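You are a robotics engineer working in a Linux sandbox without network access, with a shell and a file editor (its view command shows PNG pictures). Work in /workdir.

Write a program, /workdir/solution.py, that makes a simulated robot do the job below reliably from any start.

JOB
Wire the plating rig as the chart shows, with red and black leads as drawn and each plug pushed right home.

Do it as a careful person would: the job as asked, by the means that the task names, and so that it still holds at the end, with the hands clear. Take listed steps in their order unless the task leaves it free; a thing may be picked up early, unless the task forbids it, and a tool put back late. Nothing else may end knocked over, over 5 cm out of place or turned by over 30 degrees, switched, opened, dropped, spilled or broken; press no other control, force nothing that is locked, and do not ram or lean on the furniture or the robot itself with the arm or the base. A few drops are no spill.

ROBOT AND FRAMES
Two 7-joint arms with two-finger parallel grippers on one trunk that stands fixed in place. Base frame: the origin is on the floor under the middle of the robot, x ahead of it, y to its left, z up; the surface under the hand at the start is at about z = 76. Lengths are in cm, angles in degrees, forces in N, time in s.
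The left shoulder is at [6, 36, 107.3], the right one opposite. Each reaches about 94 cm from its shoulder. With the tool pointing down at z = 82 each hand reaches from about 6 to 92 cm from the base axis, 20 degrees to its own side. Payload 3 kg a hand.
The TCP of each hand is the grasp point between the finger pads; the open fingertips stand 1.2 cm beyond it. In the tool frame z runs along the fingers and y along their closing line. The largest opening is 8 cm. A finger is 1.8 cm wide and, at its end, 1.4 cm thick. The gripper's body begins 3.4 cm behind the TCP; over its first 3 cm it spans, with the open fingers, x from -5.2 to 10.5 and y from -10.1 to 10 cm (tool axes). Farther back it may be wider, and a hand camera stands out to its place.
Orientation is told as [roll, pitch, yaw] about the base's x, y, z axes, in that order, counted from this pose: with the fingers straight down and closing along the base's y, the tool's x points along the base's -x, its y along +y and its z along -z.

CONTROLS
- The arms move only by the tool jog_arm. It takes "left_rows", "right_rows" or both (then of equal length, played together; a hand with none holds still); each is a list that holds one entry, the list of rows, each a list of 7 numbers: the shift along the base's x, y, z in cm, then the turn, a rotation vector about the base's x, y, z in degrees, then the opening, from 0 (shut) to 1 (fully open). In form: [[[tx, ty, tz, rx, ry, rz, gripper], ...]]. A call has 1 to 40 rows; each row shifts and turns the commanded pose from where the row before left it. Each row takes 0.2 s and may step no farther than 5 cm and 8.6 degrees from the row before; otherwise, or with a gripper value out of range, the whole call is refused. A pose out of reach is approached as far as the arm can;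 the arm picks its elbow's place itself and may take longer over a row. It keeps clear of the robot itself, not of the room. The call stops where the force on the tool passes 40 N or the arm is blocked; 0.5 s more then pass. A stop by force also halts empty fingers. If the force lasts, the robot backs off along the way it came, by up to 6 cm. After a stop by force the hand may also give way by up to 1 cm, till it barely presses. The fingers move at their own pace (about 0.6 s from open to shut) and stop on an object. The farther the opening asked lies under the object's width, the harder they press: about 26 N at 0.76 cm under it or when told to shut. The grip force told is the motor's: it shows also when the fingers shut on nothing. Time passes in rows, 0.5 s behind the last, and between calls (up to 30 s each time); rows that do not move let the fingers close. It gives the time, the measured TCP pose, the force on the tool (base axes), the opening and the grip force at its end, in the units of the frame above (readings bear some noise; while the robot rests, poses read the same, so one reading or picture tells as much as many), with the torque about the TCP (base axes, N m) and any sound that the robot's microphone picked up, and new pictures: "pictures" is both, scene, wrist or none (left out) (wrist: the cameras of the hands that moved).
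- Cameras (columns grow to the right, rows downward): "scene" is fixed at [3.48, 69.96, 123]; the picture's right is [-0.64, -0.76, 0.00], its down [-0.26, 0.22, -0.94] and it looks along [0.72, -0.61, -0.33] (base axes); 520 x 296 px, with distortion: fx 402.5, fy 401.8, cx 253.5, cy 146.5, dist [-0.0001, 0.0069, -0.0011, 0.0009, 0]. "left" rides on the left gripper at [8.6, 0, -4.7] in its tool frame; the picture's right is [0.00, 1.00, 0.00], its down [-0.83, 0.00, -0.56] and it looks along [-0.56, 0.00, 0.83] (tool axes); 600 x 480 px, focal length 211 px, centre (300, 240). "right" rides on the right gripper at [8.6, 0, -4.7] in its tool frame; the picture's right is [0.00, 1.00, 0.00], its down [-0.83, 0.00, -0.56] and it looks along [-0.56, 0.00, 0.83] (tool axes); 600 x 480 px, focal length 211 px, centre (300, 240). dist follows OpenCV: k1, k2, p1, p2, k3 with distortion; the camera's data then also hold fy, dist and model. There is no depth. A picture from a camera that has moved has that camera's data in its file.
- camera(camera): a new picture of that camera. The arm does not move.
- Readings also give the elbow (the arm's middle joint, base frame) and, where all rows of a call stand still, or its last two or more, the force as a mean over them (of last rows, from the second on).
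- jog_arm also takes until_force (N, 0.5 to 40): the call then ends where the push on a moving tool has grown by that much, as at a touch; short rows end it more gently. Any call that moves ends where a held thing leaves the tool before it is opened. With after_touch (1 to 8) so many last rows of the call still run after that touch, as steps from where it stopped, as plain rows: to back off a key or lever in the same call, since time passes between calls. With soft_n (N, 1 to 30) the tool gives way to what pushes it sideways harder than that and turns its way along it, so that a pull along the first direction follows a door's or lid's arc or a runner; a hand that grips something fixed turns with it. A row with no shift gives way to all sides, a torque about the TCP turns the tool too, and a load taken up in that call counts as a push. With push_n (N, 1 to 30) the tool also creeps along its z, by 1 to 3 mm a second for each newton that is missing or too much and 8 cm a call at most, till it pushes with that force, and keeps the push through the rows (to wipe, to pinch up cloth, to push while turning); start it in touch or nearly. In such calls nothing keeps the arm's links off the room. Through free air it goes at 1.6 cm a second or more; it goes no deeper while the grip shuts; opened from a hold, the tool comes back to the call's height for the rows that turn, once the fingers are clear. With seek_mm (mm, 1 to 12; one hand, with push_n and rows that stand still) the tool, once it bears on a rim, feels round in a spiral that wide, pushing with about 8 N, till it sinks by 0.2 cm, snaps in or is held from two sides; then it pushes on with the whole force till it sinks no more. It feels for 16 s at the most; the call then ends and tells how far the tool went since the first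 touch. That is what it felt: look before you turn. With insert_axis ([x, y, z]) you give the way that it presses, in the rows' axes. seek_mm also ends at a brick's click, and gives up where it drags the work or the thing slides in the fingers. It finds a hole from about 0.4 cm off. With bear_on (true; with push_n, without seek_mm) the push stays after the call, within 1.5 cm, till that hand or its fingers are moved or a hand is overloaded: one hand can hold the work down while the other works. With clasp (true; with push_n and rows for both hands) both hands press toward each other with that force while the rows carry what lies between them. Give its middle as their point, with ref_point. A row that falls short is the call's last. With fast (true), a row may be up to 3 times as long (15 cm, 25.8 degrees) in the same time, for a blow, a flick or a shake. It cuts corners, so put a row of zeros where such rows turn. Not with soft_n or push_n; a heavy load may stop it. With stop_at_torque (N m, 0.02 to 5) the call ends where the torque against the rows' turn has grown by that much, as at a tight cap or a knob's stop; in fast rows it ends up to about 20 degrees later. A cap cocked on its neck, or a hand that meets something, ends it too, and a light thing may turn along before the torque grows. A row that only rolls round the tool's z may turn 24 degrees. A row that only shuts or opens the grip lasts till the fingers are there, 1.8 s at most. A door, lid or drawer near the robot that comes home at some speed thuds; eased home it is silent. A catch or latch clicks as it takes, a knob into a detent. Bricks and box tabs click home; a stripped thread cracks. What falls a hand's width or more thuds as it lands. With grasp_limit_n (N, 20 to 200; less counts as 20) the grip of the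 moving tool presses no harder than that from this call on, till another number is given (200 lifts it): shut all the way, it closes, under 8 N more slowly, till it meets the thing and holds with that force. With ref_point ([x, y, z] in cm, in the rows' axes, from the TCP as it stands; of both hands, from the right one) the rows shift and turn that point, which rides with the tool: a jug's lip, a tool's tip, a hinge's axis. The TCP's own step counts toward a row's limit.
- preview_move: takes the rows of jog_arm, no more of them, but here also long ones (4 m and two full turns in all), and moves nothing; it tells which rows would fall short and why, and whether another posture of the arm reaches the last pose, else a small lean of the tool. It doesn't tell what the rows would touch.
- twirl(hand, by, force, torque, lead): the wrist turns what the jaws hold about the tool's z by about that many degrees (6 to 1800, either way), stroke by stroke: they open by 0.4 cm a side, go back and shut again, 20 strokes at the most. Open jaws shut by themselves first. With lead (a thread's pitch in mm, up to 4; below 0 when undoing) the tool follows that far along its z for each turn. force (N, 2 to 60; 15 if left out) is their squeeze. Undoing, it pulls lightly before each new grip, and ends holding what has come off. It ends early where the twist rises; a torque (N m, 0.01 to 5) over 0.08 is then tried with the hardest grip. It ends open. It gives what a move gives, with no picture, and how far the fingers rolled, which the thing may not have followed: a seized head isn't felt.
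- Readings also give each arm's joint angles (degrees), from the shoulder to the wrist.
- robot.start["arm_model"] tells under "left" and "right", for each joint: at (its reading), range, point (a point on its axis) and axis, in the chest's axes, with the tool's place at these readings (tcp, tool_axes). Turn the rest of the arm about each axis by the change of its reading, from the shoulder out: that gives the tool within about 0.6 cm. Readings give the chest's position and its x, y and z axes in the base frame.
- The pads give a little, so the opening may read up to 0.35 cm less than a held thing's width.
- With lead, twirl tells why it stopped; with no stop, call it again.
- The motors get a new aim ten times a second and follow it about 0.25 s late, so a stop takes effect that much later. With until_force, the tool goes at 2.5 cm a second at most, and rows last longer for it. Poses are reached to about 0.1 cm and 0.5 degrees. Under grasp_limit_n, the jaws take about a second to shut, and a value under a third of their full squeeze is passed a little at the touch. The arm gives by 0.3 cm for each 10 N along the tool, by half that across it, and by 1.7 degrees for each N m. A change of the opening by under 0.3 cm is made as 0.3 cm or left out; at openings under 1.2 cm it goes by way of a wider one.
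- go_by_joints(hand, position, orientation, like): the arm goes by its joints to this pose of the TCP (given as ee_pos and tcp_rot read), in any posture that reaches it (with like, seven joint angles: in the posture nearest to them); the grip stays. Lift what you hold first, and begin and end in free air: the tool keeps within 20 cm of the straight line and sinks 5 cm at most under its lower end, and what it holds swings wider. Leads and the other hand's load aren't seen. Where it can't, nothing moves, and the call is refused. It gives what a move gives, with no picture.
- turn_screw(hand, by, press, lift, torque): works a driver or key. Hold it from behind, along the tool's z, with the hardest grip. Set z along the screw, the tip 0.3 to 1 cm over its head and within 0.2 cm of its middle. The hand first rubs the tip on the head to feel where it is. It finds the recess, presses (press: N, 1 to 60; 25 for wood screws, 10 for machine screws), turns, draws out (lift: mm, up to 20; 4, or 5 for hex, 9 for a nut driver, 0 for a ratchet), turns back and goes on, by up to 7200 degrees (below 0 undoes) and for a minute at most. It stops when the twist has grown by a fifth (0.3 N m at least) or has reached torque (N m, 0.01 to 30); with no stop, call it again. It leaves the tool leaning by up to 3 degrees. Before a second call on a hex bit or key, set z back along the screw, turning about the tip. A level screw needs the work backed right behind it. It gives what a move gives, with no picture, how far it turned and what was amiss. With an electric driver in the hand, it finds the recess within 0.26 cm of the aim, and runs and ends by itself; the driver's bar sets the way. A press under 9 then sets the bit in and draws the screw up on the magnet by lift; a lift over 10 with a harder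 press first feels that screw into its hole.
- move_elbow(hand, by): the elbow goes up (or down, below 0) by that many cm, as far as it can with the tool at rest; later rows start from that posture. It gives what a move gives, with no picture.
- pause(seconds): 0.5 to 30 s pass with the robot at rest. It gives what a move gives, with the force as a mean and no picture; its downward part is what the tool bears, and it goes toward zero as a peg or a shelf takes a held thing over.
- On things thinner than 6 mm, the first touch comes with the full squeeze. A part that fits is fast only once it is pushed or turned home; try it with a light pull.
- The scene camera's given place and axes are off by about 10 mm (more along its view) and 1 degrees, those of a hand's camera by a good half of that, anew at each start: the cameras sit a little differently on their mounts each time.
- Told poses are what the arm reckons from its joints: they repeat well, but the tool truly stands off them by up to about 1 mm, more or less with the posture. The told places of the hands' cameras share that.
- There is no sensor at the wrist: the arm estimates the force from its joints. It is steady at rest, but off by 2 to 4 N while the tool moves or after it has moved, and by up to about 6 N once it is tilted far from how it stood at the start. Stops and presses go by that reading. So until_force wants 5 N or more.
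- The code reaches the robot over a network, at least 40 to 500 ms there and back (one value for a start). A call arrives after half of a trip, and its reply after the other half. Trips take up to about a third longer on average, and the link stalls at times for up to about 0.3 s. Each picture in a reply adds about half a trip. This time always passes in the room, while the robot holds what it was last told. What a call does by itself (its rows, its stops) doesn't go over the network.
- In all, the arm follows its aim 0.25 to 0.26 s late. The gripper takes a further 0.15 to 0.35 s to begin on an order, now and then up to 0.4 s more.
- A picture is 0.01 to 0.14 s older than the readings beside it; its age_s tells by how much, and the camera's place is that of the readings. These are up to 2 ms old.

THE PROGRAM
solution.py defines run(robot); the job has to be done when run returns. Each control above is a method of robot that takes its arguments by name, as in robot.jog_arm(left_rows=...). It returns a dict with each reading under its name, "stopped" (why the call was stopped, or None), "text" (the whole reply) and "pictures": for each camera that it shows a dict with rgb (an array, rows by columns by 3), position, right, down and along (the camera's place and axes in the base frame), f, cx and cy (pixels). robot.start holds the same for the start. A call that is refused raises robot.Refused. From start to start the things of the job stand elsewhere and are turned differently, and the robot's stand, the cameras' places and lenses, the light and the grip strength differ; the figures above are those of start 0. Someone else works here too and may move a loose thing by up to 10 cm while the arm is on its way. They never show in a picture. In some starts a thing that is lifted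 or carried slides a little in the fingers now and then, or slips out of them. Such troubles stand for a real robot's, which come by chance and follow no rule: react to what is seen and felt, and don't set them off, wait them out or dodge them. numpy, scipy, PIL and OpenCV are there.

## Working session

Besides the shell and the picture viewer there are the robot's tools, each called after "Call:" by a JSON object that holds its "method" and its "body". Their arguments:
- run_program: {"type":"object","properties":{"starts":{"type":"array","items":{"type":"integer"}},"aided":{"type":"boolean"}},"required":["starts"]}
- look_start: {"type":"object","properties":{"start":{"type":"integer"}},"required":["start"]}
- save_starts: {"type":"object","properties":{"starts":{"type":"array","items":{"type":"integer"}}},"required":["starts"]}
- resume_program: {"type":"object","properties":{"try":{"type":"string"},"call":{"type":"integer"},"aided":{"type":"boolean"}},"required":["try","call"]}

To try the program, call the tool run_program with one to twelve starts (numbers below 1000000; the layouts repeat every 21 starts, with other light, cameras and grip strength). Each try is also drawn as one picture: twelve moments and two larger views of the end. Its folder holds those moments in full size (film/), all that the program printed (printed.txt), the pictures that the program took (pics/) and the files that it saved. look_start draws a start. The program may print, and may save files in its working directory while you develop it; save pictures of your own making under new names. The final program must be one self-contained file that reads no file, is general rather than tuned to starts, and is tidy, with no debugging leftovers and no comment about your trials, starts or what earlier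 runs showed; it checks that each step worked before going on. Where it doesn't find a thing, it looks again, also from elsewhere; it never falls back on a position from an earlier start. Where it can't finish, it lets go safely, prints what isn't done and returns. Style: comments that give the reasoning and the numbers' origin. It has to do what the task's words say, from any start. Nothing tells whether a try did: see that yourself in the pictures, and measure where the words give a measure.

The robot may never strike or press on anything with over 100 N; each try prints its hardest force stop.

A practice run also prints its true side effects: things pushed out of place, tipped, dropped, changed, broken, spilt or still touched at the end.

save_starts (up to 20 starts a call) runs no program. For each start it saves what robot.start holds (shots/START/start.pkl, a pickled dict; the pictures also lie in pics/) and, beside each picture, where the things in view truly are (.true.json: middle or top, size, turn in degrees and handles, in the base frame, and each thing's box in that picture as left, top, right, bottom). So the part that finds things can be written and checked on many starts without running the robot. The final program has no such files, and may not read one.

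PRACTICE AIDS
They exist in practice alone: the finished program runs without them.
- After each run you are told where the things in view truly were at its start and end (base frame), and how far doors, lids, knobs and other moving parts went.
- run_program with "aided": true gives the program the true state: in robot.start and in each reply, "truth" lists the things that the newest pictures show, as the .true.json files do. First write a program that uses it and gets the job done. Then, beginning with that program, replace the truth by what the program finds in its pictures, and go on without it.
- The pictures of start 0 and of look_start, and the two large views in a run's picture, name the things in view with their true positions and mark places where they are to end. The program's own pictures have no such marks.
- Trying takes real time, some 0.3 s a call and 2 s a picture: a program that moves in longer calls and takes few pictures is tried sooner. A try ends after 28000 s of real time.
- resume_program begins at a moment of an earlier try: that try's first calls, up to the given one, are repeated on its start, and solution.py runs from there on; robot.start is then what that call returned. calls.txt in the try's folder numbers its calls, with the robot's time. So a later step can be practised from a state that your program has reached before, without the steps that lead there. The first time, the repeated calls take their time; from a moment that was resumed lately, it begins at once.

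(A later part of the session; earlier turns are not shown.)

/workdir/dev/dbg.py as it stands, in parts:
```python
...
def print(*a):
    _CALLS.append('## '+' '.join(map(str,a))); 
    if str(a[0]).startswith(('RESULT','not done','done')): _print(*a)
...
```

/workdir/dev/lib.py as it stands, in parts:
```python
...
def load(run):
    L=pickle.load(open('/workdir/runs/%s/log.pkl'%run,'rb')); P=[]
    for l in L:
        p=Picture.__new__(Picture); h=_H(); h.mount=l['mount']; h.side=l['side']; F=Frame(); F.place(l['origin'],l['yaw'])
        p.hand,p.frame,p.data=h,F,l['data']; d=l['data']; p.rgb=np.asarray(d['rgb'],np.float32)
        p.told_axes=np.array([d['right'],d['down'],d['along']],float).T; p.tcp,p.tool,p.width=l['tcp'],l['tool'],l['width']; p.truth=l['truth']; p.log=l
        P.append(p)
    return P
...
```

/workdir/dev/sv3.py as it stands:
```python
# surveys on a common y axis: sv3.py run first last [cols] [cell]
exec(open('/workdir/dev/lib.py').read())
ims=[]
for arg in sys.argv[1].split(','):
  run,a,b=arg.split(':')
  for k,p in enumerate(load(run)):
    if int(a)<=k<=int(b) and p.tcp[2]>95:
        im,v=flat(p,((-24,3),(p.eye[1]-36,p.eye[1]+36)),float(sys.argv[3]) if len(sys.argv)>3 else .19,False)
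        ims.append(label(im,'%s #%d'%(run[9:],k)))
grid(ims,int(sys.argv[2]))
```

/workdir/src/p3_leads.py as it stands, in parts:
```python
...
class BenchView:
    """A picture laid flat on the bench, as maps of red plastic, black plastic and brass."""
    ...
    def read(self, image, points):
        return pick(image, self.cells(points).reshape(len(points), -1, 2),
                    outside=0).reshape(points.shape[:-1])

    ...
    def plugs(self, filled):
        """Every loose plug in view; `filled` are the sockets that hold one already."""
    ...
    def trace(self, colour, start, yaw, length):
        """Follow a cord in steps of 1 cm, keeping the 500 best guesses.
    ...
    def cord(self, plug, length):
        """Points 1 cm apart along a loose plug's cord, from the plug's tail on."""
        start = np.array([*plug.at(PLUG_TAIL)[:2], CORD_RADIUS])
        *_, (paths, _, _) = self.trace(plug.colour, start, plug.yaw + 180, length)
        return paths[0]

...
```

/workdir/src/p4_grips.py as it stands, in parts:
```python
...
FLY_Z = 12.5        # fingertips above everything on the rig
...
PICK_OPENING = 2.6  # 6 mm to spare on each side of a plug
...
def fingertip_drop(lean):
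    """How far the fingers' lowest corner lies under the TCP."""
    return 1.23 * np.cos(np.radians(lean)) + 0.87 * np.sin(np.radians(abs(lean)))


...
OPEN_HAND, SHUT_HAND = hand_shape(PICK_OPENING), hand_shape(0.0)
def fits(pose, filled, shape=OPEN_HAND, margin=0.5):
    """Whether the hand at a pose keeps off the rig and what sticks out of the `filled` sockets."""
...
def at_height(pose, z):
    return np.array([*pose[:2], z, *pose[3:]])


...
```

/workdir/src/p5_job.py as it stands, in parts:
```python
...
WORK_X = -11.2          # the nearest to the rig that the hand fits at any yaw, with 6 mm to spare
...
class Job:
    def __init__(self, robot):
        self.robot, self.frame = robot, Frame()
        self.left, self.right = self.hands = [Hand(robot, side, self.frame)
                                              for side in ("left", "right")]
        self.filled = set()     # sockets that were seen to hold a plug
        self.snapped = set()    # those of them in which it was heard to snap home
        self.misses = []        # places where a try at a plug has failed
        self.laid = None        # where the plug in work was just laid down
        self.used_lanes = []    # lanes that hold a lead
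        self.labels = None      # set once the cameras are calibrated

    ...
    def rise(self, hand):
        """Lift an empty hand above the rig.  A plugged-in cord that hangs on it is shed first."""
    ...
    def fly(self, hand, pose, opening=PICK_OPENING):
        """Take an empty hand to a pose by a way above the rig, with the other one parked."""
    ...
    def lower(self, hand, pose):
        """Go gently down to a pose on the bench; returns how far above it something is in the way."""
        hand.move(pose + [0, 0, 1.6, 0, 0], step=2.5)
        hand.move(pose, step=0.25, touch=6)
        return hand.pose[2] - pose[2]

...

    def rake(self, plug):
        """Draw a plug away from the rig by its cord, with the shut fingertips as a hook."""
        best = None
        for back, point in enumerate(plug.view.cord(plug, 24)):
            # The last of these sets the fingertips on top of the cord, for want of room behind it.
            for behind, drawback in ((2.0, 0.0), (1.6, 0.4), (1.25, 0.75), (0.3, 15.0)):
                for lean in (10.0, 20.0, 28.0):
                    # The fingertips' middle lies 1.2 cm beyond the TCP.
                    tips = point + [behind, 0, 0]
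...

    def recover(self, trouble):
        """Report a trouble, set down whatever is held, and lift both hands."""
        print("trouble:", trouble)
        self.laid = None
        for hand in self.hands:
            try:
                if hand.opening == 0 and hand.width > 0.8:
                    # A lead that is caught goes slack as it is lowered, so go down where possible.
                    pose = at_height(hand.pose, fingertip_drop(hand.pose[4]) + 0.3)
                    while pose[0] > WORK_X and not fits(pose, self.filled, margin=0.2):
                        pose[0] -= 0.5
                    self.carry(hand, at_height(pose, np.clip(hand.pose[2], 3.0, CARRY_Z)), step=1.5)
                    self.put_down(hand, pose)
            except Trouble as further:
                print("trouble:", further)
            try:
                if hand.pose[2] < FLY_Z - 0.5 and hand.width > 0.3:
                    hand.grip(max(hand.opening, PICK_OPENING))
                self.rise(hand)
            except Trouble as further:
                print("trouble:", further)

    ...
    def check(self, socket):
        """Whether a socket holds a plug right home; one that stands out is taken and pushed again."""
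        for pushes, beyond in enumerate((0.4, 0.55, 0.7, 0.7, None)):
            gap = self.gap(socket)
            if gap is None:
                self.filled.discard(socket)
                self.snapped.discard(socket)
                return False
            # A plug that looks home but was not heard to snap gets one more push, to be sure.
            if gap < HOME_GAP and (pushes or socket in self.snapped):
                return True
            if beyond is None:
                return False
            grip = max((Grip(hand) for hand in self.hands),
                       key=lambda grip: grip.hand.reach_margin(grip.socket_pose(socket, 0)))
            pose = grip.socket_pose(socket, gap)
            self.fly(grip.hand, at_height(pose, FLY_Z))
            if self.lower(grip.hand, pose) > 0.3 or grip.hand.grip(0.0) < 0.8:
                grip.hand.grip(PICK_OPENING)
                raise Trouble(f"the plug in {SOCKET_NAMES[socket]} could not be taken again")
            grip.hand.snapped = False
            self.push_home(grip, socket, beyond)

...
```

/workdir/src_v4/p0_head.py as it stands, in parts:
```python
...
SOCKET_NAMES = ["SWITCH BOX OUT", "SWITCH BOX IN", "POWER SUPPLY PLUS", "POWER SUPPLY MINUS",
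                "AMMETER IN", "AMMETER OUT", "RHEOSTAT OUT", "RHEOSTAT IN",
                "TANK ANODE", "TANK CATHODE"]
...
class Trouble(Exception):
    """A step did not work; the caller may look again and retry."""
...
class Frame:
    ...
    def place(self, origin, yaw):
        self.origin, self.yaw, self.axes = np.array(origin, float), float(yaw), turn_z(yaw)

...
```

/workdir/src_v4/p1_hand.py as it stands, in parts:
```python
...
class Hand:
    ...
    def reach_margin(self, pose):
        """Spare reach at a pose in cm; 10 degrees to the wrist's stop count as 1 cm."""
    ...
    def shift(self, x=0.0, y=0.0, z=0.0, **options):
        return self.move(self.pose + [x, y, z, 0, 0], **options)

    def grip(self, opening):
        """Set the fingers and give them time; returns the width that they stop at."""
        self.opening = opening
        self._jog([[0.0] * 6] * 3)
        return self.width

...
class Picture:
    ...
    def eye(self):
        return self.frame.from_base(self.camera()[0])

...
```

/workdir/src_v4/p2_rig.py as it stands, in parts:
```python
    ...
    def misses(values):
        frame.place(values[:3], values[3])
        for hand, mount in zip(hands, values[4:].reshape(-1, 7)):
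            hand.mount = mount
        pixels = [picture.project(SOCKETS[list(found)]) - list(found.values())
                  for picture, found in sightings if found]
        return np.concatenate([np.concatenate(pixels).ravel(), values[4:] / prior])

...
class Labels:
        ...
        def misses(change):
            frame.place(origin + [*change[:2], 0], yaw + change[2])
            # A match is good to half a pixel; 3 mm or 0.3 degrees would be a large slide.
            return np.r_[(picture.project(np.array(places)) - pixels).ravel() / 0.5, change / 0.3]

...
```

Call:
{"method": "run_program", "body": {"starts": [421,423,424,426,427,429,433,436], "aided": true}}

```text
start 421: the program ran to its end; ended at 1010 s after 473 calls; force stops 0; side effects: none; picture: runs/031_start421/film.png
truly, at the start (base frame, cm): red lead middle [62.0, -1.3, 76.3]; red plug middle [62.1, 18.9, 76.6], turned 179.0 degrees; red plug middle [61.9, -21.5, 76.6], turned 0.0 degrees; black lead middle [64.1, 16.6, 76.3]; black plug middle [63.0, 36.8, 76.6], turned 180.0 degrees; black plug middle [65.2, -3.6, 76.6], turned 6.0 degrees; red lead middle [67.2, 2.5, 76.3]; red plug middle [67.5, 22.6, 76.6], turned 179.0 degrees; red plug middle [67.2, -17.8, 76.6], turned 0.0 degrees; black lead middle [75.6, 13.3, 76.3]; black plug middle [75.4, 33.5, 76.6], turned 177.0 degrees; black plug middle [75.7, -6.9, 76.6], turned 4.0 degrees; red lead middle [74.2, -0.9, 76.3]; red plug middle [73.7, 19.3, 76.6], turned -179.0 degrees; red plug middle [74.9, -21.0, 76.6], turned 2.0 degrees
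truly, at the end (base frame, cm): red lead middle [66.9, 21.2, 77.9]; red plug middle [77.8, 25.2, 79.8], turned -88.0 degrees; red plug middle [77.8, 18.3, 79.8], turned -94.0 degrees; black lead middle [67.1, -14.8, 77.9]; black plug middle [77.8, -8.3, 79.8], turned -88.0 degrees; black plug middle [77.8, -21.1, 79.8], turned -95.0 degrees; red lead middle [68.6, 18.0, 78.0]; red plug middle [77.7, 29.8, 79.8], turned -87.0 degrees; red plug middle [77.7, 6.5, 79.8], turned 113.0 degrees; black lead middle [67.6, 4.8, 78.1]; black plug middle [77.8, 13.7, 79.8], turned 90.0 degrees; black plug middle [77.8, -3.7, 79.8], turned 89.0 degrees; red lead middle [67.7, -7.5, 77.9]; red plug middle [77.8, 1.9, 79.8], turned -89.0 degrees; red plug middle [77.8, -16.5, 79.8], turned 99.0 degrees
truly, parts that move: caliper jaw slides from 0 (shut) to 130 (open) mm: -0 at the start, -0 to -0 on the way, -0 at the end; right wing nut turns from 0 (shut) to 1440 (open) degrees: -0 at the start, -0 to -0 on the way, -0 at the end; left wing nut turns from 0 (shut) to 1440 (open) degrees: -0 at the start, -0 to -0 on the way, -0 at the end; washer on the stud slides from 0 (shut) to 7 (open) mm: 0 at the start, 0 to 0 on the way, 0 at the end; bronze bushing slides from 0 (shut) to 18 (open) mm: 0 at the start, 0 to 0 on the way, 0 at the end
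done: all five leads are plugged in as the chart shows
troubles 2 rakes 2 relays 2 snaps 10 thuds 1 untwist 2 repush 2

start 423: the program ran to its end; ended at 1074 s after 514 calls; force stops 0; side effects: none; picture: runs/031_start423/film.png
truly, at the start (base frame, cm): red lead middle [61.9, 3.6, 76.3]; red plug middle [61.6, 23.8, 76.6], turned -179.0 degrees; red plug middle [62.4, -16.6, 76.6], turned 2.0 degrees; black lead middle [64.8, 12.3, 76.3]; black plug middle [64.1, 32.5, 76.6], turned 177.0 degrees; black plug middle [65.4, -7.8, 76.6], turned 6.0 degrees; red lead middle [68.9, 4.0, 76.3]; red plug middle [69.0, 24.2, 76.6], turned 179.0 degrees; red plug middle [69.0, -16.2, 76.6], turned 0.0 degrees; black lead middle [70.8, 15.7, 76.3]; black plug middle [70.9, 35.9, 76.6], turned 175.0 degrees; black plug middle [70.6, -4.5, 76.6], turned 4.0 degrees; red lead middle [75.0, 6.3, 76.3]; red plug middle [75.2, 26.5, 76.6], turned 179.0 degrees; red plug middle [74.9, -13.9, 76.6], turned 0.0 degrees; caliper jaw middle [86.1, -29.3, 77.0], slid to -0.0 (shut 0.0, open 13.0)
truly, at the end (base frame, cm): red lead middle [67.0, 26.7, 78.1]; black lead middle [67.4, -9.9, 77.9]; black plug middle [78.0, -3.3, 79.8], turned -89.0 degrees; black plug middle [78.1, -16.2, 79.8], turned 102.0 degrees; red lead middle [68.7, 22.9, 78.0]; red plug middle [77.9, 11.5, 79.8], turned -94.0 degrees; black lead middle [67.7, 9.8, 77.9]; black plug middle [77.9, 18.7, 79.8], turned -89.0 degrees; black plug middle [78.0, 1.3, 79.8], turned -91.0 degrees; red lead middle [68.0, -2.5, 77.8]; red plug middle [77.9, 6.9, 79.8], turned -87.0 degrees; red plug middle [78.0, -11.5, 79.8], turned 92.0 degrees
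truly, parts that move: caliper jaw slides from 0 (shut) to 130 (open) mm: -0 at the start, -0 to -0 on the way, -0 at the end
done: all five leads are plugged in as the chart shows
troubles 3 rakes 2 relays 4 snaps 10 thuds 2 untwist 2 repush 2

start 424: the program ran to its end; ended at 1596 s after 758 calls; force stops 0; side effects: none; picture: runs/031_start424/film.png
truly, at the start (base frame, cm): red lead middle [61.8, -8.8, 76.3]; red plug middle [61.8, 11.4, 76.6], turned 180.0 degrees; red plug middle [62.0, -29.0, 76.6], turned 1.0 degrees; black lead middle [67.3, -2.2, 76.3]; black plug middle [68.1, 17.9, 76.6], turned 178.0 degrees; black plug middle [66.9, -22.4, 76.6], turned -1.0 degrees; red lead middle [70.0, -19.5, 76.3]; red plug middle [68.5, 0.6, 76.6], turned -178.0 degrees; red plug middle [71.9, -39.6, 76.6], turned 6.0 degrees; black lead middle [73.0, -3.6, 76.3]; black plug middle [73.4, 16.6, 76.6], turned 175.0 degrees; black plug middle [72.6, -23.8, 76.6], turned 3.0 degrees; red lead middle [75.8, -15.0, 76.3]; red plug middle [76.2, 5.2, 76.6], turned 178.0 degrees; red plug middle [75.5, -35.2, 76.6], turned -1.0 degrees; wiring chart middle [93.9, 19.9, 89.6], turned -92.0 degrees
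truly, at the end (base frame, cm): red lead middle [71.3, 51.7, 76.3]; red plug middle [71.2, 71.9, 76.7], turned -3.0 degrees; red plug middle [70.7, 31.5, 76.7], turned 175.0 degrees; black lead middle [67.8, -22.2, 77.5]; black plug middle [76.9, -17.4, 76.7], turned 58.0 degrees; black plug middle [78.3, -31.2, 79.8], turned 91.0 degrees; red lead middle [78.7, -13.6, 81.5]; red plug middle [77.7, 4.1, 76.7], turned 167.0 degrees; red plug middle [73.4, -26.9, 77.6], turned 40.0 degrees; black lead middle [64.1, 58.2, 76.5]; black plug middle [64.6, 38.1, 76.7], turned 6.0 degrees; black plug middle [64.6, 78.4, 76.7], turned 172.0 degrees; red lead middle [68.1, -17.1, 77.8]; red plug middle [78.0, -8.2, 79.8], turned -88.0 degrees; red plug middle [78.1, -26.6, 79.8], turned -93.0 degrees
truly, parts that move: caliper jaw slides from 0 (shut) to 130 (open) mm: -0 at the start, -0 to -0 on the way, -0 at the end; right wing nut turns from 0 (shut) to 1440 (open) degrees: -0 at the start, -0 to -0 on the way, -0 at the end
not done: no plug is right home in SWITCH BOX OUT, SWITCH BOX IN, POWER SUPPLY PLUS, POWER SUPPLY MINUS, AMMETER IN, RHEOSTAT OUT, RHEOSTAT IN
troubles 8 rakes 51 relays 2 snaps 3 thuds 2 untwist 0 repush 1

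start 426: the program ran to its end; ended at 1728 s after 839 calls; force stops 0; side effects: none; picture: runs/031_start426/film.png
truly, at the start (base frame, cm): red lead middle [63.1, -7.7, 76.3]; red plug middle [63.1, 12.5, 76.6], turned 180.0 degrees; red plug middle [63.2, -27.9, 76.6], turned 1.0 degrees; black lead middle [64.9, 3.8, 76.3]; black plug middle [64.1, 24.0, 76.6], turned 175.0 degrees; black plug middle [65.7, -16.3, 76.6], turned 11.0 degrees; red lead middle [68.2, -7.0, 76.3]; red plug middle [69.2, 13.2, 76.6], turned 177.0 degrees; red plug middle [67.3, -27.2, 76.6], turned -2.0 degrees; black lead middle [71.6, 3.1, 76.3]; black plug middle [71.0, 23.3, 76.6], turned 2.0 degrees; black plug middle [72.1, -17.1, 76.6], turned -179.0 degrees; red lead middle [73.5, -5.0, 76.3]; red plug middle [74.4, 15.2, 76.6], turned 177.0 degrees; red plug middle [72.7, -25.2, 76.6], turned -2.0 degrees; caliper jaw middle [86.1, -39.3, 77.0], slid to -0.0 (shut 0.0, open 13.0)
truly, at the end (base frame, cm): red lead middle [74.8, 52.8, 76.3]; red plug middle [75.2, 32.6, 76.7], turned 179.0 degrees; black lead middle [65.4, -13.8, 76.4]; black plug middle [65.6, 5.3, 76.7], turned 177.0 degrees; black plug middle [76.3, -27.7, 76.7], turned 71.0 degrees; red lead middle [71.2, 57.3, 76.3]; red plug middle [71.2, 37.1, 76.7], turned 1.0 degrees; black lead middle [67.9, 60.5, 76.3]; black plug middle [68.0, 40.3, 76.7], turned 11.0 degrees; red lead middle [67.8, -12.5, 77.9]; red plug middle [77.8, -3.1, 79.8], turned -89.0 degrees; red plug middle [77.9, -21.5, 79.8], turned -91.0 degrees
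truly, parts that move: caliper jaw slides from 0 (shut) to 130 (open) mm: -0 at the start, -0 to -0 on the way, -0 at the end
not done: no plug is right home in SWITCH BOX OUT, SWITCH BOX IN, POWER SUPPLY PLUS, POWER SUPPLY MINUS, AMMETER IN, RHEOSTAT OUT, RHEOSTAT IN, TANK CATHODE
troubles 3 rakes 49 relays 1 snaps 2 thuds 1 untwist 2 repush 1

start 427: the program ran to its end; ended at 944 s after 461 calls; force stops 0; side effects: none; picture: runs/031_start427/film.png
truly, at the start (base frame, cm): red lead middle [61.8, -7.6, 76.3]; red plug middle [61.9, 12.6, 76.6], turned 179.0 degrees; red plug middle [61.9, -27.8, 76.6], turned 0.0 degrees; black lead middle [65.7, 1.6, 76.3]; black plug middle [66.7, 21.7, 76.6], turned 173.0 degrees; black plug middle [64.7, -18.6, 76.6], turned 1.0 degrees; red lead middle [66.9, -10.1, 76.3]; red plug middle [67.8, 10.1, 76.6], turned 177.0 degrees; red plug middle [66.2, -30.3, 76.6], turned -2.0 degrees; black lead middle [70.3, 9.4, 76.3]; black plug middle [70.0, 29.6, 76.6], turned 177.0 degrees; black plug middle [70.7, -10.8, 76.6], turned 5.0 degrees; red lead middle [74.0, 2.0, 76.3]; red plug middle [74.5, 22.2, 76.6], turned 178.0 degrees; red plug middle [73.7, -18.2, 76.6], turned -1.0 degrees
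truly, at the end (base frame, cm): red lead middle [67.7, 16.4, 77.9]; red plug middle [78.3, 19.9, 79.8], turned 89.0 degrees; red plug middle [78.6, 13.0, 79.8], turned 92.0 degrees; black lead middle [68.8, -0.7, 77.8]; black plug middle [78.7, 8.4, 79.8], turned -87.0 degrees; black plug middle [79.2, -9.0, 79.8], turned 96.0 degrees; red lead middle [69.4, 12.5, 77.9]; red plug middle [78.2, 24.5, 79.8], turned -87.0 degrees; red plug middle [78.9, 1.2, 79.8], turned -98.0 degrees; black lead middle [68.8, -20.1, 78.0]; black plug middle [79.3, -13.6, 79.8], turned -88.0 degrees; black plug middle [79.7, -26.4, 79.8], turned -88.0 degrees; red lead middle [69.3, -13.0, 77.8]; red plug middle [79.0, -3.4, 79.8], turned -88.0 degrees; red plug middle [79.6, -21.8, 79.8], turned -91.0 degrees
truly, parts that move: caliper jaw slides from 0 (shut) to 130 (open) mm: -0 at the start, -0 to -0 on the way, -0 at the end; right wing nut turns from 0 (shut) to 1440 (open) degrees: -0 at the start, -0 to -0 on the way, -0 at the end; left wing nut turns from 0 (shut) to 1440 (open) degrees: -0 at the start, -0 to -0 on the way, -0 at the end; washer on the stud slides from 0 (shut) to 7 (open) mm: 0 at the start, 0 to 0 on the way, 0 at the end
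done: all five leads are plugged in as the chart shows
troubles 2 rakes 1 relays 2 snaps 10 thuds 2 untwist 3 repush 2

start 429: the program ran to its end; ended at 969 s after 481 calls; force stops 0; side effects: none; picture: runs/031_start429/film.png
truly, at the start (base frame, cm): red lead middle [62.2, 5.8, 76.3]; red plug middle [63.1, 26.0, 76.6], turned 177.0 degrees; red plug middle [61.6, -14.4, 76.6], turned -2.0 degrees; black lead middle [64.7, 15.6, 76.3]; black plug middle [64.9, 35.8, 76.6], turned 176.0 degrees; black plug middle [64.5, -4.6, 76.6], turned 3.0 degrees; red lead middle [69.3, 3.3, 76.3]; red plug middle [68.2, 23.5, 76.6], turned -177.0 degrees; red plug middle [70.6, -16.8, 76.6], turned 4.0 degrees; black lead middle [72.3, 13.7, 76.3]; black plug middle [73.1, 33.9, 76.6], turned 175.0 degrees; black plug middle [71.6, -6.5, 76.6], turned 1.0 degrees; red lead middle [74.7, 1.2, 76.3]; red plug middle [74.3, 21.4, 76.6], turned -179.0 degrees; red plug middle [75.3, -19.0, 76.6], turned 2.0 degrees
truly, at the end (base frame, cm): red lead middle [66.9, 26.3, 78.0]; black lead middle [67.5, 9.7, 78.0]; black plug middle [77.7, 1.3, 79.8], turned -90.0 degrees; red lead middle [68.6, 23.1, 78.4]; red plug middle [77.7, 34.8, 79.8], turned 92.0 degrees; red plug middle [77.7, 11.5, 79.8], turned -89.0 degrees; black lead middle [67.2, -10.1, 78.1]; black plug middle [77.7, -3.3, 79.8], turned 90.0 degrees; black plug middle [77.7, -16.1, 79.8], turned 90.0 degrees; red lead middle [67.7, -2.5, 77.8]; red plug middle [77.7, 6.9, 79.8], turned -90.0 degrees; red plug middle [77.7, -11.5, 79.8], turned -92.0 degrees
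truly, parts that move: caliper jaw slides from 0 (shut) to 130 (open) mm: -0 at the start, -0 to -0 on the way, -0 at the end; right wing nut turns from 0 (shut) to 1440 (open) degrees: -0 at the start, -0 to -0 on the way, -0 at the end; left wing nut turns from 0 (shut) to 1440 (open) degrees: -0 at the start, -0 to -0 on the way, -0 at the end; washer on the stud slides from 0 (shut) to 7 (open) mm: 0 at the start, 0 to 0 on the way, 0 at the end
done: all five leads are plugged in as the chart shows
troubles 3 rakes 4 relays 2 snaps 10 thuds 2 untwist 2 repush 0

start 433: the program ran to its end; ended at 1142 s after 530 calls; force stops 0; side effects: none; picture: runs/031_start433/film.png
truly, at the start (base frame, cm): red lead middle [62.9, -14.5, 76.3]; red plug middle [61.7, 5.7, 76.6], turned -177.0 degrees; red plug middle [64.2, -34.7, 76.6], turned 4.0 degrees; black lead middle [65.0, 6.4, 76.3]; black plug middle [65.3, 26.5, 76.6], turned 175.0 degrees; black plug middle [64.7, -13.8, 76.6], turned 3.0 degrees; red lead middle [69.4, -12.7, 76.3]; red plug middle [68.7, 7.5, 76.6], turned -178.0 degrees; red plug middle [70.4, -32.9, 76.6], turned 4.0 degrees; black lead middle [70.6, -3.2, 76.3]; black plug middle [70.4, 17.0, 76.6], turned 1.0 degrees; black plug middle [71.6, -23.4, 76.6], turned -173.0 degrees; red lead middle [74.4, -12.9, 76.3]; red plug middle [74.4, 7.3, 76.6], turned 180.0 degrees; red plug middle [74.5, -33.1, 76.6], turned 1.0 degrees; wiring chart middle [94.2, 19.5, 89.6], turned -90.0 degrees
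truly, at the end (base frame, cm): red lead middle [66.9, 11.0, 77.9]; red plug middle [77.8, 15.2, 79.8], turned -89.0 degrees; red plug middle [77.8, 8.3, 79.8], turned -92.0 degrees; black lead middle [67.6, -5.1, 77.9]; black plug middle [77.8, 3.7, 79.8], turned -89.0 degrees; black plug middle [77.8, -13.7, 79.8], turned -92.0 degrees; red lead middle [68.6, 8.1, 78.0]; red plug middle [77.8, 19.8, 79.8], turned -90.0 degrees; red plug middle [77.8, -3.5, 79.8], turned 94.0 degrees; black lead middle [67.2, -25.0, 78.2]; black plug middle [77.8, -18.3, 79.8], turned 90.0 degrees; black plug middle [77.8, -31.1, 79.8], turned 90.0 degrees; red lead middle [67.7, -17.5, 77.8]; red plug middle [77.8, -8.1, 79.8], turned -88.0 degrees; red plug middle [77.8, -26.5, 79.8], turned 94.0 degrees
truly, parts that move: caliper jaw slides from 0 (shut) to 130 (open) mm: -0 at the start, -0 to -0 on the way, -0 at the end
done: all five leads are plugged in as the chart shows
troubles 3 rakes 4 relays 3 snaps 10 thuds 1 untwist 3 repush 1

start 436: the program ran to its end; ended at 944 s after 464 calls; force stops 0; side effects: none; picture: runs/031_start436/film.png
truly, at the start (base frame, cm): red lead middle [63.4, -5.3, 76.3]; red plug middle [62.9, 14.9, 76.6], turned -179.0 degrees; red plug middle [64.1, -25.5, 76.6], turned 2.0 degrees; black lead middle [64.9, 7.7, 76.3]; black plug middle [64.0, 27.9, 76.6], turned 179.0 degrees; black plug middle [65.7, -12.5, 76.6], turned 5.0 degrees; red lead middle [67.7, -1.0, 76.3]; red plug middle [67.8, 19.2, 76.6], turned 179.0 degrees; red plug middle [67.8, -21.2, 76.6], turned 0.0 degrees; black lead middle [72.6, 7.9, 76.3]; black plug middle [74.4, 28.0, 76.6], turned 171.0 degrees; black plug middle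 [70.9, -12.3, 76.6], turned -1.0 degrees; red lead middle [73.8, -6.1, 76.3]; red plug middle [76.0, 14.0, 76.6], turned 173.0 degrees; red plug middle [71.7, -26.2, 76.6], turned -6.0 degrees; caliper jaw middle [86.1, -34.3, 77.0], slid to -0.0 (shut 0.0, open 13.0)
truly, at the end (base frame, cm): red lead middle [66.9, 21.3, 77.9]; red plug middle [77.8, 25.2, 79.8], turned -86.0 degrees; red plug middle [77.8, 18.3, 79.8], turned -112.0 degrees; black lead middle [67.6, 4.8, 77.9]; black plug middle [77.8, 13.7, 79.8], turned -89.0 degrees; black plug middle [77.8, -3.7, 79.8], turned -93.0 degrees; red lead middle [68.6, 18.1, 78.1]; red plug middle [77.8, 29.8, 79.8], turned -87.0 degrees; red plug middle [77.8, 6.5, 79.8], turned 94.0 degrees; black lead middle [67.2, -14.3, 77.9]; black plug middle [77.8, -8.3, 79.8], turned 87.0 degrees; black plug middle [77.8, -21.1, 79.8], turned 92.0 degrees; red lead middle [67.7, -7.5, 77.8]; red plug middle [77.8, 1.9, 79.8], turned -89.0 degrees; red plug middle [77.8, -16.5, 79.8], turned 158.0 degrees
truly, parts that move: caliper jaw slides from 0 (shut) to 130 (open) mm: -0 at the start, -0 to -0 on the way, -0 at the end; right wing nut turns from 0 (shut) to 1440 (open) degrees: -0 at the start, -0 to -0 on the way, -0 at the end
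done: all five leads are plugged in as the chart shows
troubles 2 rakes 3 relays 2 snaps 10 thuds 2 untwist 3 repush 2
```

```bash
cd /workdir; for r in 424 426; do echo == $r; grep -n '^## \(DROP\|trouble\|raking\|a \|far\)' runs/031_start$r/trace.txt | cut -c1-110 | head -28; done; n=$(grep -n '^## raking the b(-2' runs/031_start426/trace.txt | sed -n 3p | cut -d: -f1); sed -n "$n,+7p" runs/031_start426/trace.txt | cut -c1-200 | sed 's/ J\[.*//; s/stopped in row/STOP/; s/F changed by as.*//'; grep -n 'pushing' -A2 runs/031_start427/trace.txt | grep -v '^--' | cut -c1-130 | sed 's/ J\[.*//' | head -12
```

```text
== 424
88:## DROP at [-14.8  62.6  32.4 -90.3  -0.3]
91:## trouble: the left hand stopped: the held thing left the tool
97:## raking the r(-10.4,7.7) 94 s1.51 c0.00
123:## DROP at [-11.2  56.3  33.6 -89.9  -0. ]
126:## trouble: the left hand stopped: the held thing left the tool
132:## raking the b(-5.7,23.3) 88 s1.57 c0.00
155:## DROP at [ -9.9   3.6  34.5 -89.8   0.4]
158:## trouble: the left hand stopped: the held thing left the tool
206:## raking the r(-3.5,-28.2) -90 s1.45 c0.00
259:## a red plug is home in TANK ANODE
262:## far end of 8: r(-10.8,11.7) 82 s1.57 c0.00
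284:## a red plug is home in AMMETER OUT
330:## a black plug is home in TANK CATHODE
333:## far end of 9: b(-7.3,10.0) 76 s1.19 c1.00 U
334:## raking the b(-7.3,10.0) 76 s1.19 c1.00 U
343:## far end of 9: b(-12.3,9.9) 80 s1.15 c1.00
360:## far end of 9: b(-11.1,8.3) 68 s1.02 c1.00
388:## trouble: the plug in RHEOSTAT IN could not be taken again
422:## raking the r(-1.5,11.0) 76 s1.55 c0.41
434:## raking the r(-5.7,-21.0) 158 s1.55 c1.00
435:## trouble: the hand does not get at the red plug at (-5.7, -21.0)
441:## raking the r(-1.5,11.1) 78 s1.57 c0.82
453:## raking the r(-1.6,11.0) 78 s1.57 c0.91
454:## trouble: the hand does not get at the red plug at (-1.6, 11.0)
460:## raking the r(-5.7,-20.8) 166 s1.54 c1.00
461:## trouble: the hand does not get at the red plug at (-5.7, -20.8)
467:## raking the r(-5.7,-20.8) 164 s1.54 c1.00
468:## trouble: the hand does not get at the red plug at (-5.7, -20.8)
== 426
71:## DROP at [-15.1   9.6  20.4 -91.6   0.1]
74:## trouble: the left hand stopped: the held thing left the tool
118:## raking the r(-9.8,15.2) 88 s1.56 c1.00
145:## DROP at [ -7.4  78.6   3.3 -90.   -0.2]
148:## trouble: the left hand stopped: the held thing left the tool
155:## raking the b(-7.9,24.9) 90 s1.48 c0.00
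196:## raking the r(-6.3,-23.2) -92 s1.59 c0.00
247:## a red plug is home in TANK ANODE
250:## far end of 8: r(-9.8,12.2) 76 s1.55 c0.00
273:## a red plug is home in AMMETER OUT
312:## DROP at [ -4.1 -24.2   4.7   0.4  21.6]
316:## trouble: the plug slipped out of the fingers
327:## raking the b(-2.9,-25.7) -24 s1.21 c0.00
342:## raking the b(-2.9,-25.6) -24 s1.22 c0.00
357:## raking the b(-2.9,-25.6) -24 s1.27 c0.00
372:## raking the b(-2.9,-25.6) -24 s1.22 c0.00
387:## raking the b(-2.9,-25.6) -24 s1.20 c0.00
402:## raking the b(-2.9,-25.7) -24 s1.24 c0.00
417:## raking the b(-2.9,-25.8) -24 s1.20 c0.00
432:## raking the b(-2.9,-25.7) -24 s1.25 c0.00
447:## raking the b(-2.9,-25.6) -24 s1.24 c0.00
462:## raking the b(-2.9,-25.6) -24 s1.24 c0.00
477:## raking the b(-2.9,-25.6) -24 s1.20 c0.00
492:## raking the b(-2.9,-25.6) -24 s1.27 c0.00
507:## raking the b(-2.9,-25.7) -24 s1.20 c0.00
522:## raking the b(-3.0,-25.6) -22 s1.26 c0.00
545:## raking the b(-2.8,-25.9) -22 s1.16 c0.00
560:## raking the b(-3.0,-25.7) -24 s1.19 c0.00
## raking the b(-2.9,-25.6) -24 s1.27 c0.00
left n3 {} -> [-14.78, -11.73, 12.55, 0.1, 10.1] w0.00 F[1.0, 1.0, -0.3] t647.8  
left n4 {} -> [-14.64, -11.64, 3.13, 0.2, 10.1] w0.00 F[0.4, 1.1, -0.2] t649.3  
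left n7 {'until_force': 6} -> [-14.72, -11.74, 1.49, -0.4, 9.8] w0.00 F[0.4, 1.1, 1.8] t651.5  
left n3 {'until_force': 10} -> [-13.82, -11.73, 1.42, -0.4, 10.1] w0.00 F[-0.9, 0.9, 0.0] t652.8  
left n1 {} -> [-13.3, -11.74, 2.44, -0.4, 9.8] w0.00 F[-0.4, 0.3, -1.1] t653.7  
left n3 {'until_force': 13.0} -> [-13.28, -11.74, 12.54, -0.4, 10.1] w0.00 F[0.1, 0.1, -2.8] t658.5  
left n15 {} -> [-7.0, 52.0, 21.96, 0.1, -0.2] w2.60 F[1.1, 1.0, 0.3] t662.2  
217:## pushing 8 from 0.56
218-right n2 {} -> [-2.42, -19.69, 4.98, 0.77, 20.5] w1.17 F[-13.0, 0.0, -1.7] t367.6  ['snap', 'inhand 1.13 -0.02 -1.36']
219-right n1 {} -> [-2.43, -19.69, 4.97, 0.77, 20.9] w1.17 F[-4.3, 0.6, -2.8] t368.3  ['inhand 1.14 -0.02 -1.35']
243:## pushing 5 from 0.51
244-right n2 {} -> [-2.41, -1.33, 4.56, 0.66, 18.7] w1.17 F[-21.3, -4.5, -3.1] t418.4  ['snap', 'inhand 1.18 0.01 -0.94']
245-right n1 {} -> [-2.41, -1.33, 4.55, 0.66, 19.0] w1.17 F[-13.0, -2.9, -3.5] t419.2  ['inhand 1.18 0.01 -0.93']
289:## pushing 9 from 0.55
290-right n2 {} -> [-2.39, -24.21, 4.74, 0.14, 21.5] w1.17 F[-12.5, 0.9, -0.1] t514.8  ['snap', 'inhand 1.17 -0.02 -1.12']
291-right n1 {} -> [-2.39, -24.21, 4.73, 0.04, 21.8] w1.17 F[-5.9, -0.1, -0.3] t515.5  ['inhand 1.17 -0.02 -1.11']
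315:## pushing 7 from 0.52
316-right n2 {} -> [-2.39, -11.52, 4.74, 0.03, 20.4] w1.14 F[-14.9, -2.0, 0.8] t554.1  ['snap', 'inhand 1.10 -0.02 -1.12']
317-right n1 {} -> [-2.4, -11.52, 4.72, -0.07, 20.7] w1.14 F[-6.9, -1.8, 0.9] t554.9  ['inhand 1.11 -0.02 -1.10']
```

```bash
cd /workdir; sed -n 158,424p runs/031_start424/trace.txt | grep '^##' | cut -c1-330 | head -16; python3 dev/sv3.py 031_start424:24:64 4 .2
```

```text
## trouble: the left hand stopped: the held thing left the tool
## plugs: r(-2.7,12.1) 88 s1.50 c0.44 U L, b(-13.7,39.0) -106 s1.41 c1.00 U, r(-10.8,34.3) -86 s1.49 c0.00, r(-3.6,34.6) -88 s1.41 c0.04 U, b(-8.0,1.3) 140 s1.39 c0.00 L, b(-16.7,-11.9) 132 s1.43 c0.81 L, r(-1.1,72.0) 46 s1.46 c1.00 L, r(-3.4,74.9) 88 s1.28 c1.00 L, b(5.2,73.4) 38 s1.07 c0.18 U L
## taking b(-16.7,-11.9) 132 s1.43 c0.81 left lean 0 back 1 skew 0
## towing to [-15.   85.7   1.7 -90.    0. ]
## taking b(-12.8,46.1) -84 s1.07 c1.00 left lean 0 back 0 skew 0
## plugs: r(-2.7,12.2) 88 s1.51 c0.58 L, b(-14.2,45.1) -86 s1.34 c1.00, r(-10.6,34.4) -80 s1.49 c0.00, b(-13.6,38.9) -104 s1.40 c1.00, r(-3.7,34.6) -88 s1.45 c0.19 U, r(-3.4,74.8) 88 s1.48 c1.00 L, r(-1.0,72.0) 46 s1.37 c1.00 L, b(5.1,73.4) 40 s1.07 c0.19 U L
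## plugs: r(-2.7,12.2) 88 s1.51 c0.58 L, b(-14.2,45.1) -86 s1.34 c1.00, r(-10.6,34.4) -80 s1.49 c0.00, b(-13.6,38.9) -104 s1.40 c1.00, r(-3.7,34.6) -88 s1.45 c0.19 U, r(-3.5,-28.2) -90 s1.45 c0.00, r(-3.4,74.8) 88 s1.48 c1.00 L, r(-1.0,72.0) 46 s1.37 c1.00 L, b(5.1,73.4) 40 s1.07 c0.19 U L
## raking the r(-3.5,-28.2) -90 s1.45 c0.00
## plugs: b(-14.2,45.1) -86 s1.46 c1.00, r(-11.1,11.2) 104 s1.43 c0.00 L, r(-10.6,34.4) -80 s1.54 c0.00, b(-13.7,38.9) -104 s1.43 c1.00, r(-3.7,34.6) -88 s1.49 c0.18 U, r(-1.2,71.9) 46 s1.51 c1.00 L, r(-3.5,74.8) 88 s1.28 c1.00 L, b(5.0,73.4) 42 s0.96 c0.22 U L
## plugs: b(-14.2,45.1) -86 s1.46 c1.00, r(-11.1,11.2) 104 s1.43 c0.00 L, r(-10.6,34.4) -80 s1.54 c0.00, b(-13.7,38.9) -104 s1.43 c1.00, r(-3.7,34.6) -88 s1.49 c0.18 U, r(-13.8,-28.0) -110 s1.51 c0.00, r(-1.2,71.9) 46 s1.51 c1.00 L, r(-3.5,74.8) 88 s1.28 c1.00 L, b(5.0,73.4) 42 s0.96 c0.22 U L
## taking r(-13.8,-28.0) -110 s1.51 c0.00 right lean 22 back 0 skew 15
## inserting in 8
## pushing 8 from 0.56
## gap 8 0.52
## gap 8 0.44
## pushing again 8 from 0.34
```

View /workdir/dev/a.png

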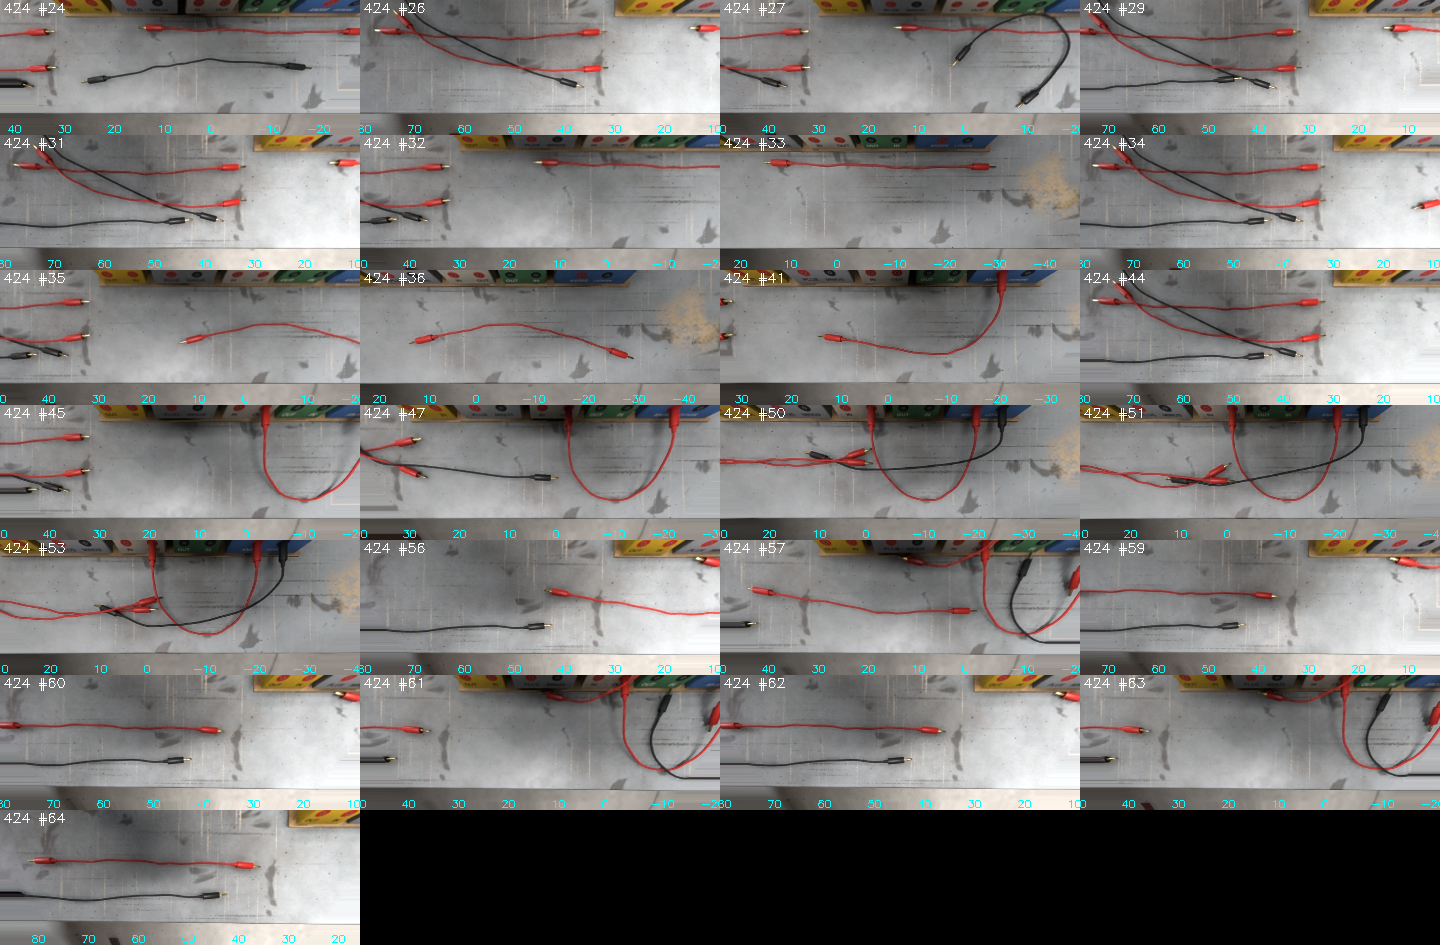

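```bash
cd /workdir; python3 - <<'E'
p='/workdir/src/p5_job.py'; s=open(p).read()
def rep(a,b):
    global s
    assert s.count(a)==1,(a,s.count(a)); s=s.replace(a,b)
old=s[s.index('    def rake(self'):s.index('    def recover(')]
rep(old,'''    def ways_to_rake(self, plug):
        """Yields (cost, hand, pose, pull) for hooking the shut fingertips behind a plug's cord."""
        tried = [y for place, y in self.raked if np.linalg.norm(place - plug.middle) < 0.7]
        for back, point in enumerate(plug.view.cord(plug, 24)):
            if point[0] < WORK_X - 1.5:
                continue
            # The last of these sets the fingertips on top of the cord, for want of room behind it.
            for behind, drawback in ((2.0, 0.0), (1.6, 0.4), (1.25, 0.75), (0.3, 15.0)):
                tips = point + [behind, 0, 0]
                clutter = plug.view.clutter(tips, 90.0, np.linspace(-1.5, 1.5, 9),
                                            np.linspace(-0.95, 0.95, 11))
                cost = (10 * clutter + 0.4 * abs(back - 1) + drawback
                        + 8 * sum(abs(y - tips[1]) < 1.5 for y in tried))
                # The cord is taken just clear of the rig; under 2.5 cm it springs back.
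                pull = max(point[0] - (WORK_X - 1.0), 2.5) + behind - 1.1
                for lean in (10.0, 20.0, 28.0):
                    # The fingertips' middle lies 1.2 cm beyond the TCP.
                    pose = np.array([tips[0] - 1.2 * np.sin(np.radians(lean)), tips[1],
                                     fingertip_drop(lean) + 0.12, 0, lean])
                    hands = [hand for hand in self.hands if hand.reach_margin(pose) > 0.5]
                    if hands and fits(pose, self.filled, SHUT_HAND, 0.25):
                        hand = max(hands, key=lambda hand: hand.reach_margin(pose)
                                   - 0.5 * abs(hand.pose[1] - pose[1]))
                        yield cost + lean / 30, hand, pose, min(pull, pose[0] - WORK_X + 2.5)

    def rake(self, plug):
        """Draw a plug away from the rig by its cord.  The next look tells how far it has come."""
        best = min(self.ways_to_rake(plug), key=lambda way: way[0], default=None)
        self.misses.append(plug.middle)
        if best is None or plug.middle[0] < WORK_X - 2:
            raise Trouble(f"the hand does not get at the {plug}")
        _, hand, pose, pull = best
        self.raked.append((plug.middle, pose[1]))
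        self.fly(hand, at_height(pose, FLY_Z), opening=0.0)
        self.lower(hand, pose)
        hand.shift(x=-pull, step=0.5, touch=10)
        hand.shift(x=0.5, z=1.0)
        self.rise(hand)
        self.misses.pop()

''')
rep('''        self.laid = None        # where''','''        self.raked = []         # (a plug's place, the y at which its cord was hooked)
        self.laid = None        # where''')
rep('''                grip.hand.grip(PICK_OPENING)
                raise Trouble(f"the plug in {SOCKET_NAMES[socket]} could not be taken again")
''','''                print(f"trouble: the plug in {SOCKET_NAMES[socket]} could not be taken again")
                grip.hand.grip(PICK_OPENING)
                continue
''')
open(p,'w').write(s)
E
cat > dev/rk.py <<'E'
# the rake's choice, old against new, on logged surveys
exec(open('/workdir/dev/lib.py').read())
import re
class R: pass
r=R(); r.start=pickle.load(open('/workdir/shots/4/start.pkl','rb'))
for run in sys.argv[1].split(','):
    P=load(run); T=open('/workdir/runs/%s/trace.txt'%run).read().split('\n'); J=Job(r); looks=[]; n=0
    for k,l in enumerate(T):
        if l.startswith('look'): looks.append(int(l.split('#')[1]))
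        m=re.match(r'## pushing (\d)',l)
        if m: J.filled.add(int(m.group(1)))
        m=re.match(r'## raking the (.)\((.*?),(.*?)\)',l)
        if m and n<7:
            n+=1; c=np.array([float(m.group(2)),float(m.group(3)),.65]); best=None
            for j in looks[-3:]:
                p=P[j]; J.frame.place(p.frame.origin,p.frame.yaw)
                for q in BenchView(p,((-21,9),(p.eye[1]-40,p.eye[1]+40)),.125).plugs(J.filled):
                    if np.linalg.norm(q.middle-c)<.09: best=q
            if best is None: continue
            w=min(J.ways_to_rake(best),key=lambda w:w[0],default=None)
            old=[x for x in T[k:k+9] if "'until_force': 6" in x]
            print(run,c[:2],'old',old and old[0].split('->')[1][:22],'new',w and (w[2][[0,1,4]].round(1),round(w[0],1),round(w[3],1)))
            if w: J.raked.append((best.middle,w[2][1]))
E
python3 dev/rk.py 031_start426,029_start350,029_start371,029_start315,029_start335 | sed 's/np.float64//g; s/np.float32//g; s/array//g'
```

```text
031_start426 [-9.8 15.2] old  [-8.99, 5.38, 1.44, - new (([-9. ,  5.3, 10. ]), (3.1), 3.0)
031_start426 [-7.9 24.9] old  [-5.85, 21.03, 1.55,  new (([-6., 21., 10.]), (0.3), (5.4))
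031_start426 [ -6.3 -23.2] old  [-4.5, -19.29, 1.47,  new (([ -4.5, -19.4,  20. ]), (0.7), (7.1))
031_start426 [ -2.9 -25.7] old  [-14.83, -11.81, 1.53 new (([ -4.8, -24.3,  10. ]), (10.3), (6.5))
031_start426 [ -2.9 -25.6] old  [-14.72, -11.74, 1.49 new (([-10. , -21.3,  10. ]), (12.7), 3.4)
031_start426 [ -2.9 -25.6] old  [-14.83, -11.85, 1.52 new (([ -4.8, -24.2,  10. ]), (18.3), (6.5))
029_start350 [-9.3 14.9] old  [-10.86, 7.78, 1.36,  new (([-10.9,   7.7,  10. ]), (2.5), (2.8))
029_start371 [-2.4  9.1] old  [-8.91, -6.59, 1.37,  new (([-6.3,  4.6, 10. ]), (1.9), (5.0))
029_start371 [-4.6 16.1] old  [-2.81, 12.28, 1.58,  new (([-2.9, 12.2, 28. ]), (0.9), (8.7))
029_start371 [-8.5 24. ] old  [-7.66, 20.18, 1.5, 0 new (([-7.8, 19.3, 10. ]), (0.7), (3.5))
029_start371 [-6.1 11.7] old  [-6.28, 7.11, 1.48, - new (([-6.3,  7.3, 10. ]), (0.7), (5.0))
029_start315 [-10.2  14.6] old  [-8.59, 10.66, 1.52,  new (([-8.5, 10.7, 10. ]), (0.3), 3.4)
029_start315 [-2.4 15.5] old  [-2.87, 7.91, 1.64, - new (([-2.9,  7.8, 28. ]), (2.5), (8.8))
029_start335 [-3.9 26.3] old  [-2.29, 22.41, 1.59,  new (([-2.2, 22.4, 20. ]), (0.7), (9.3))
```

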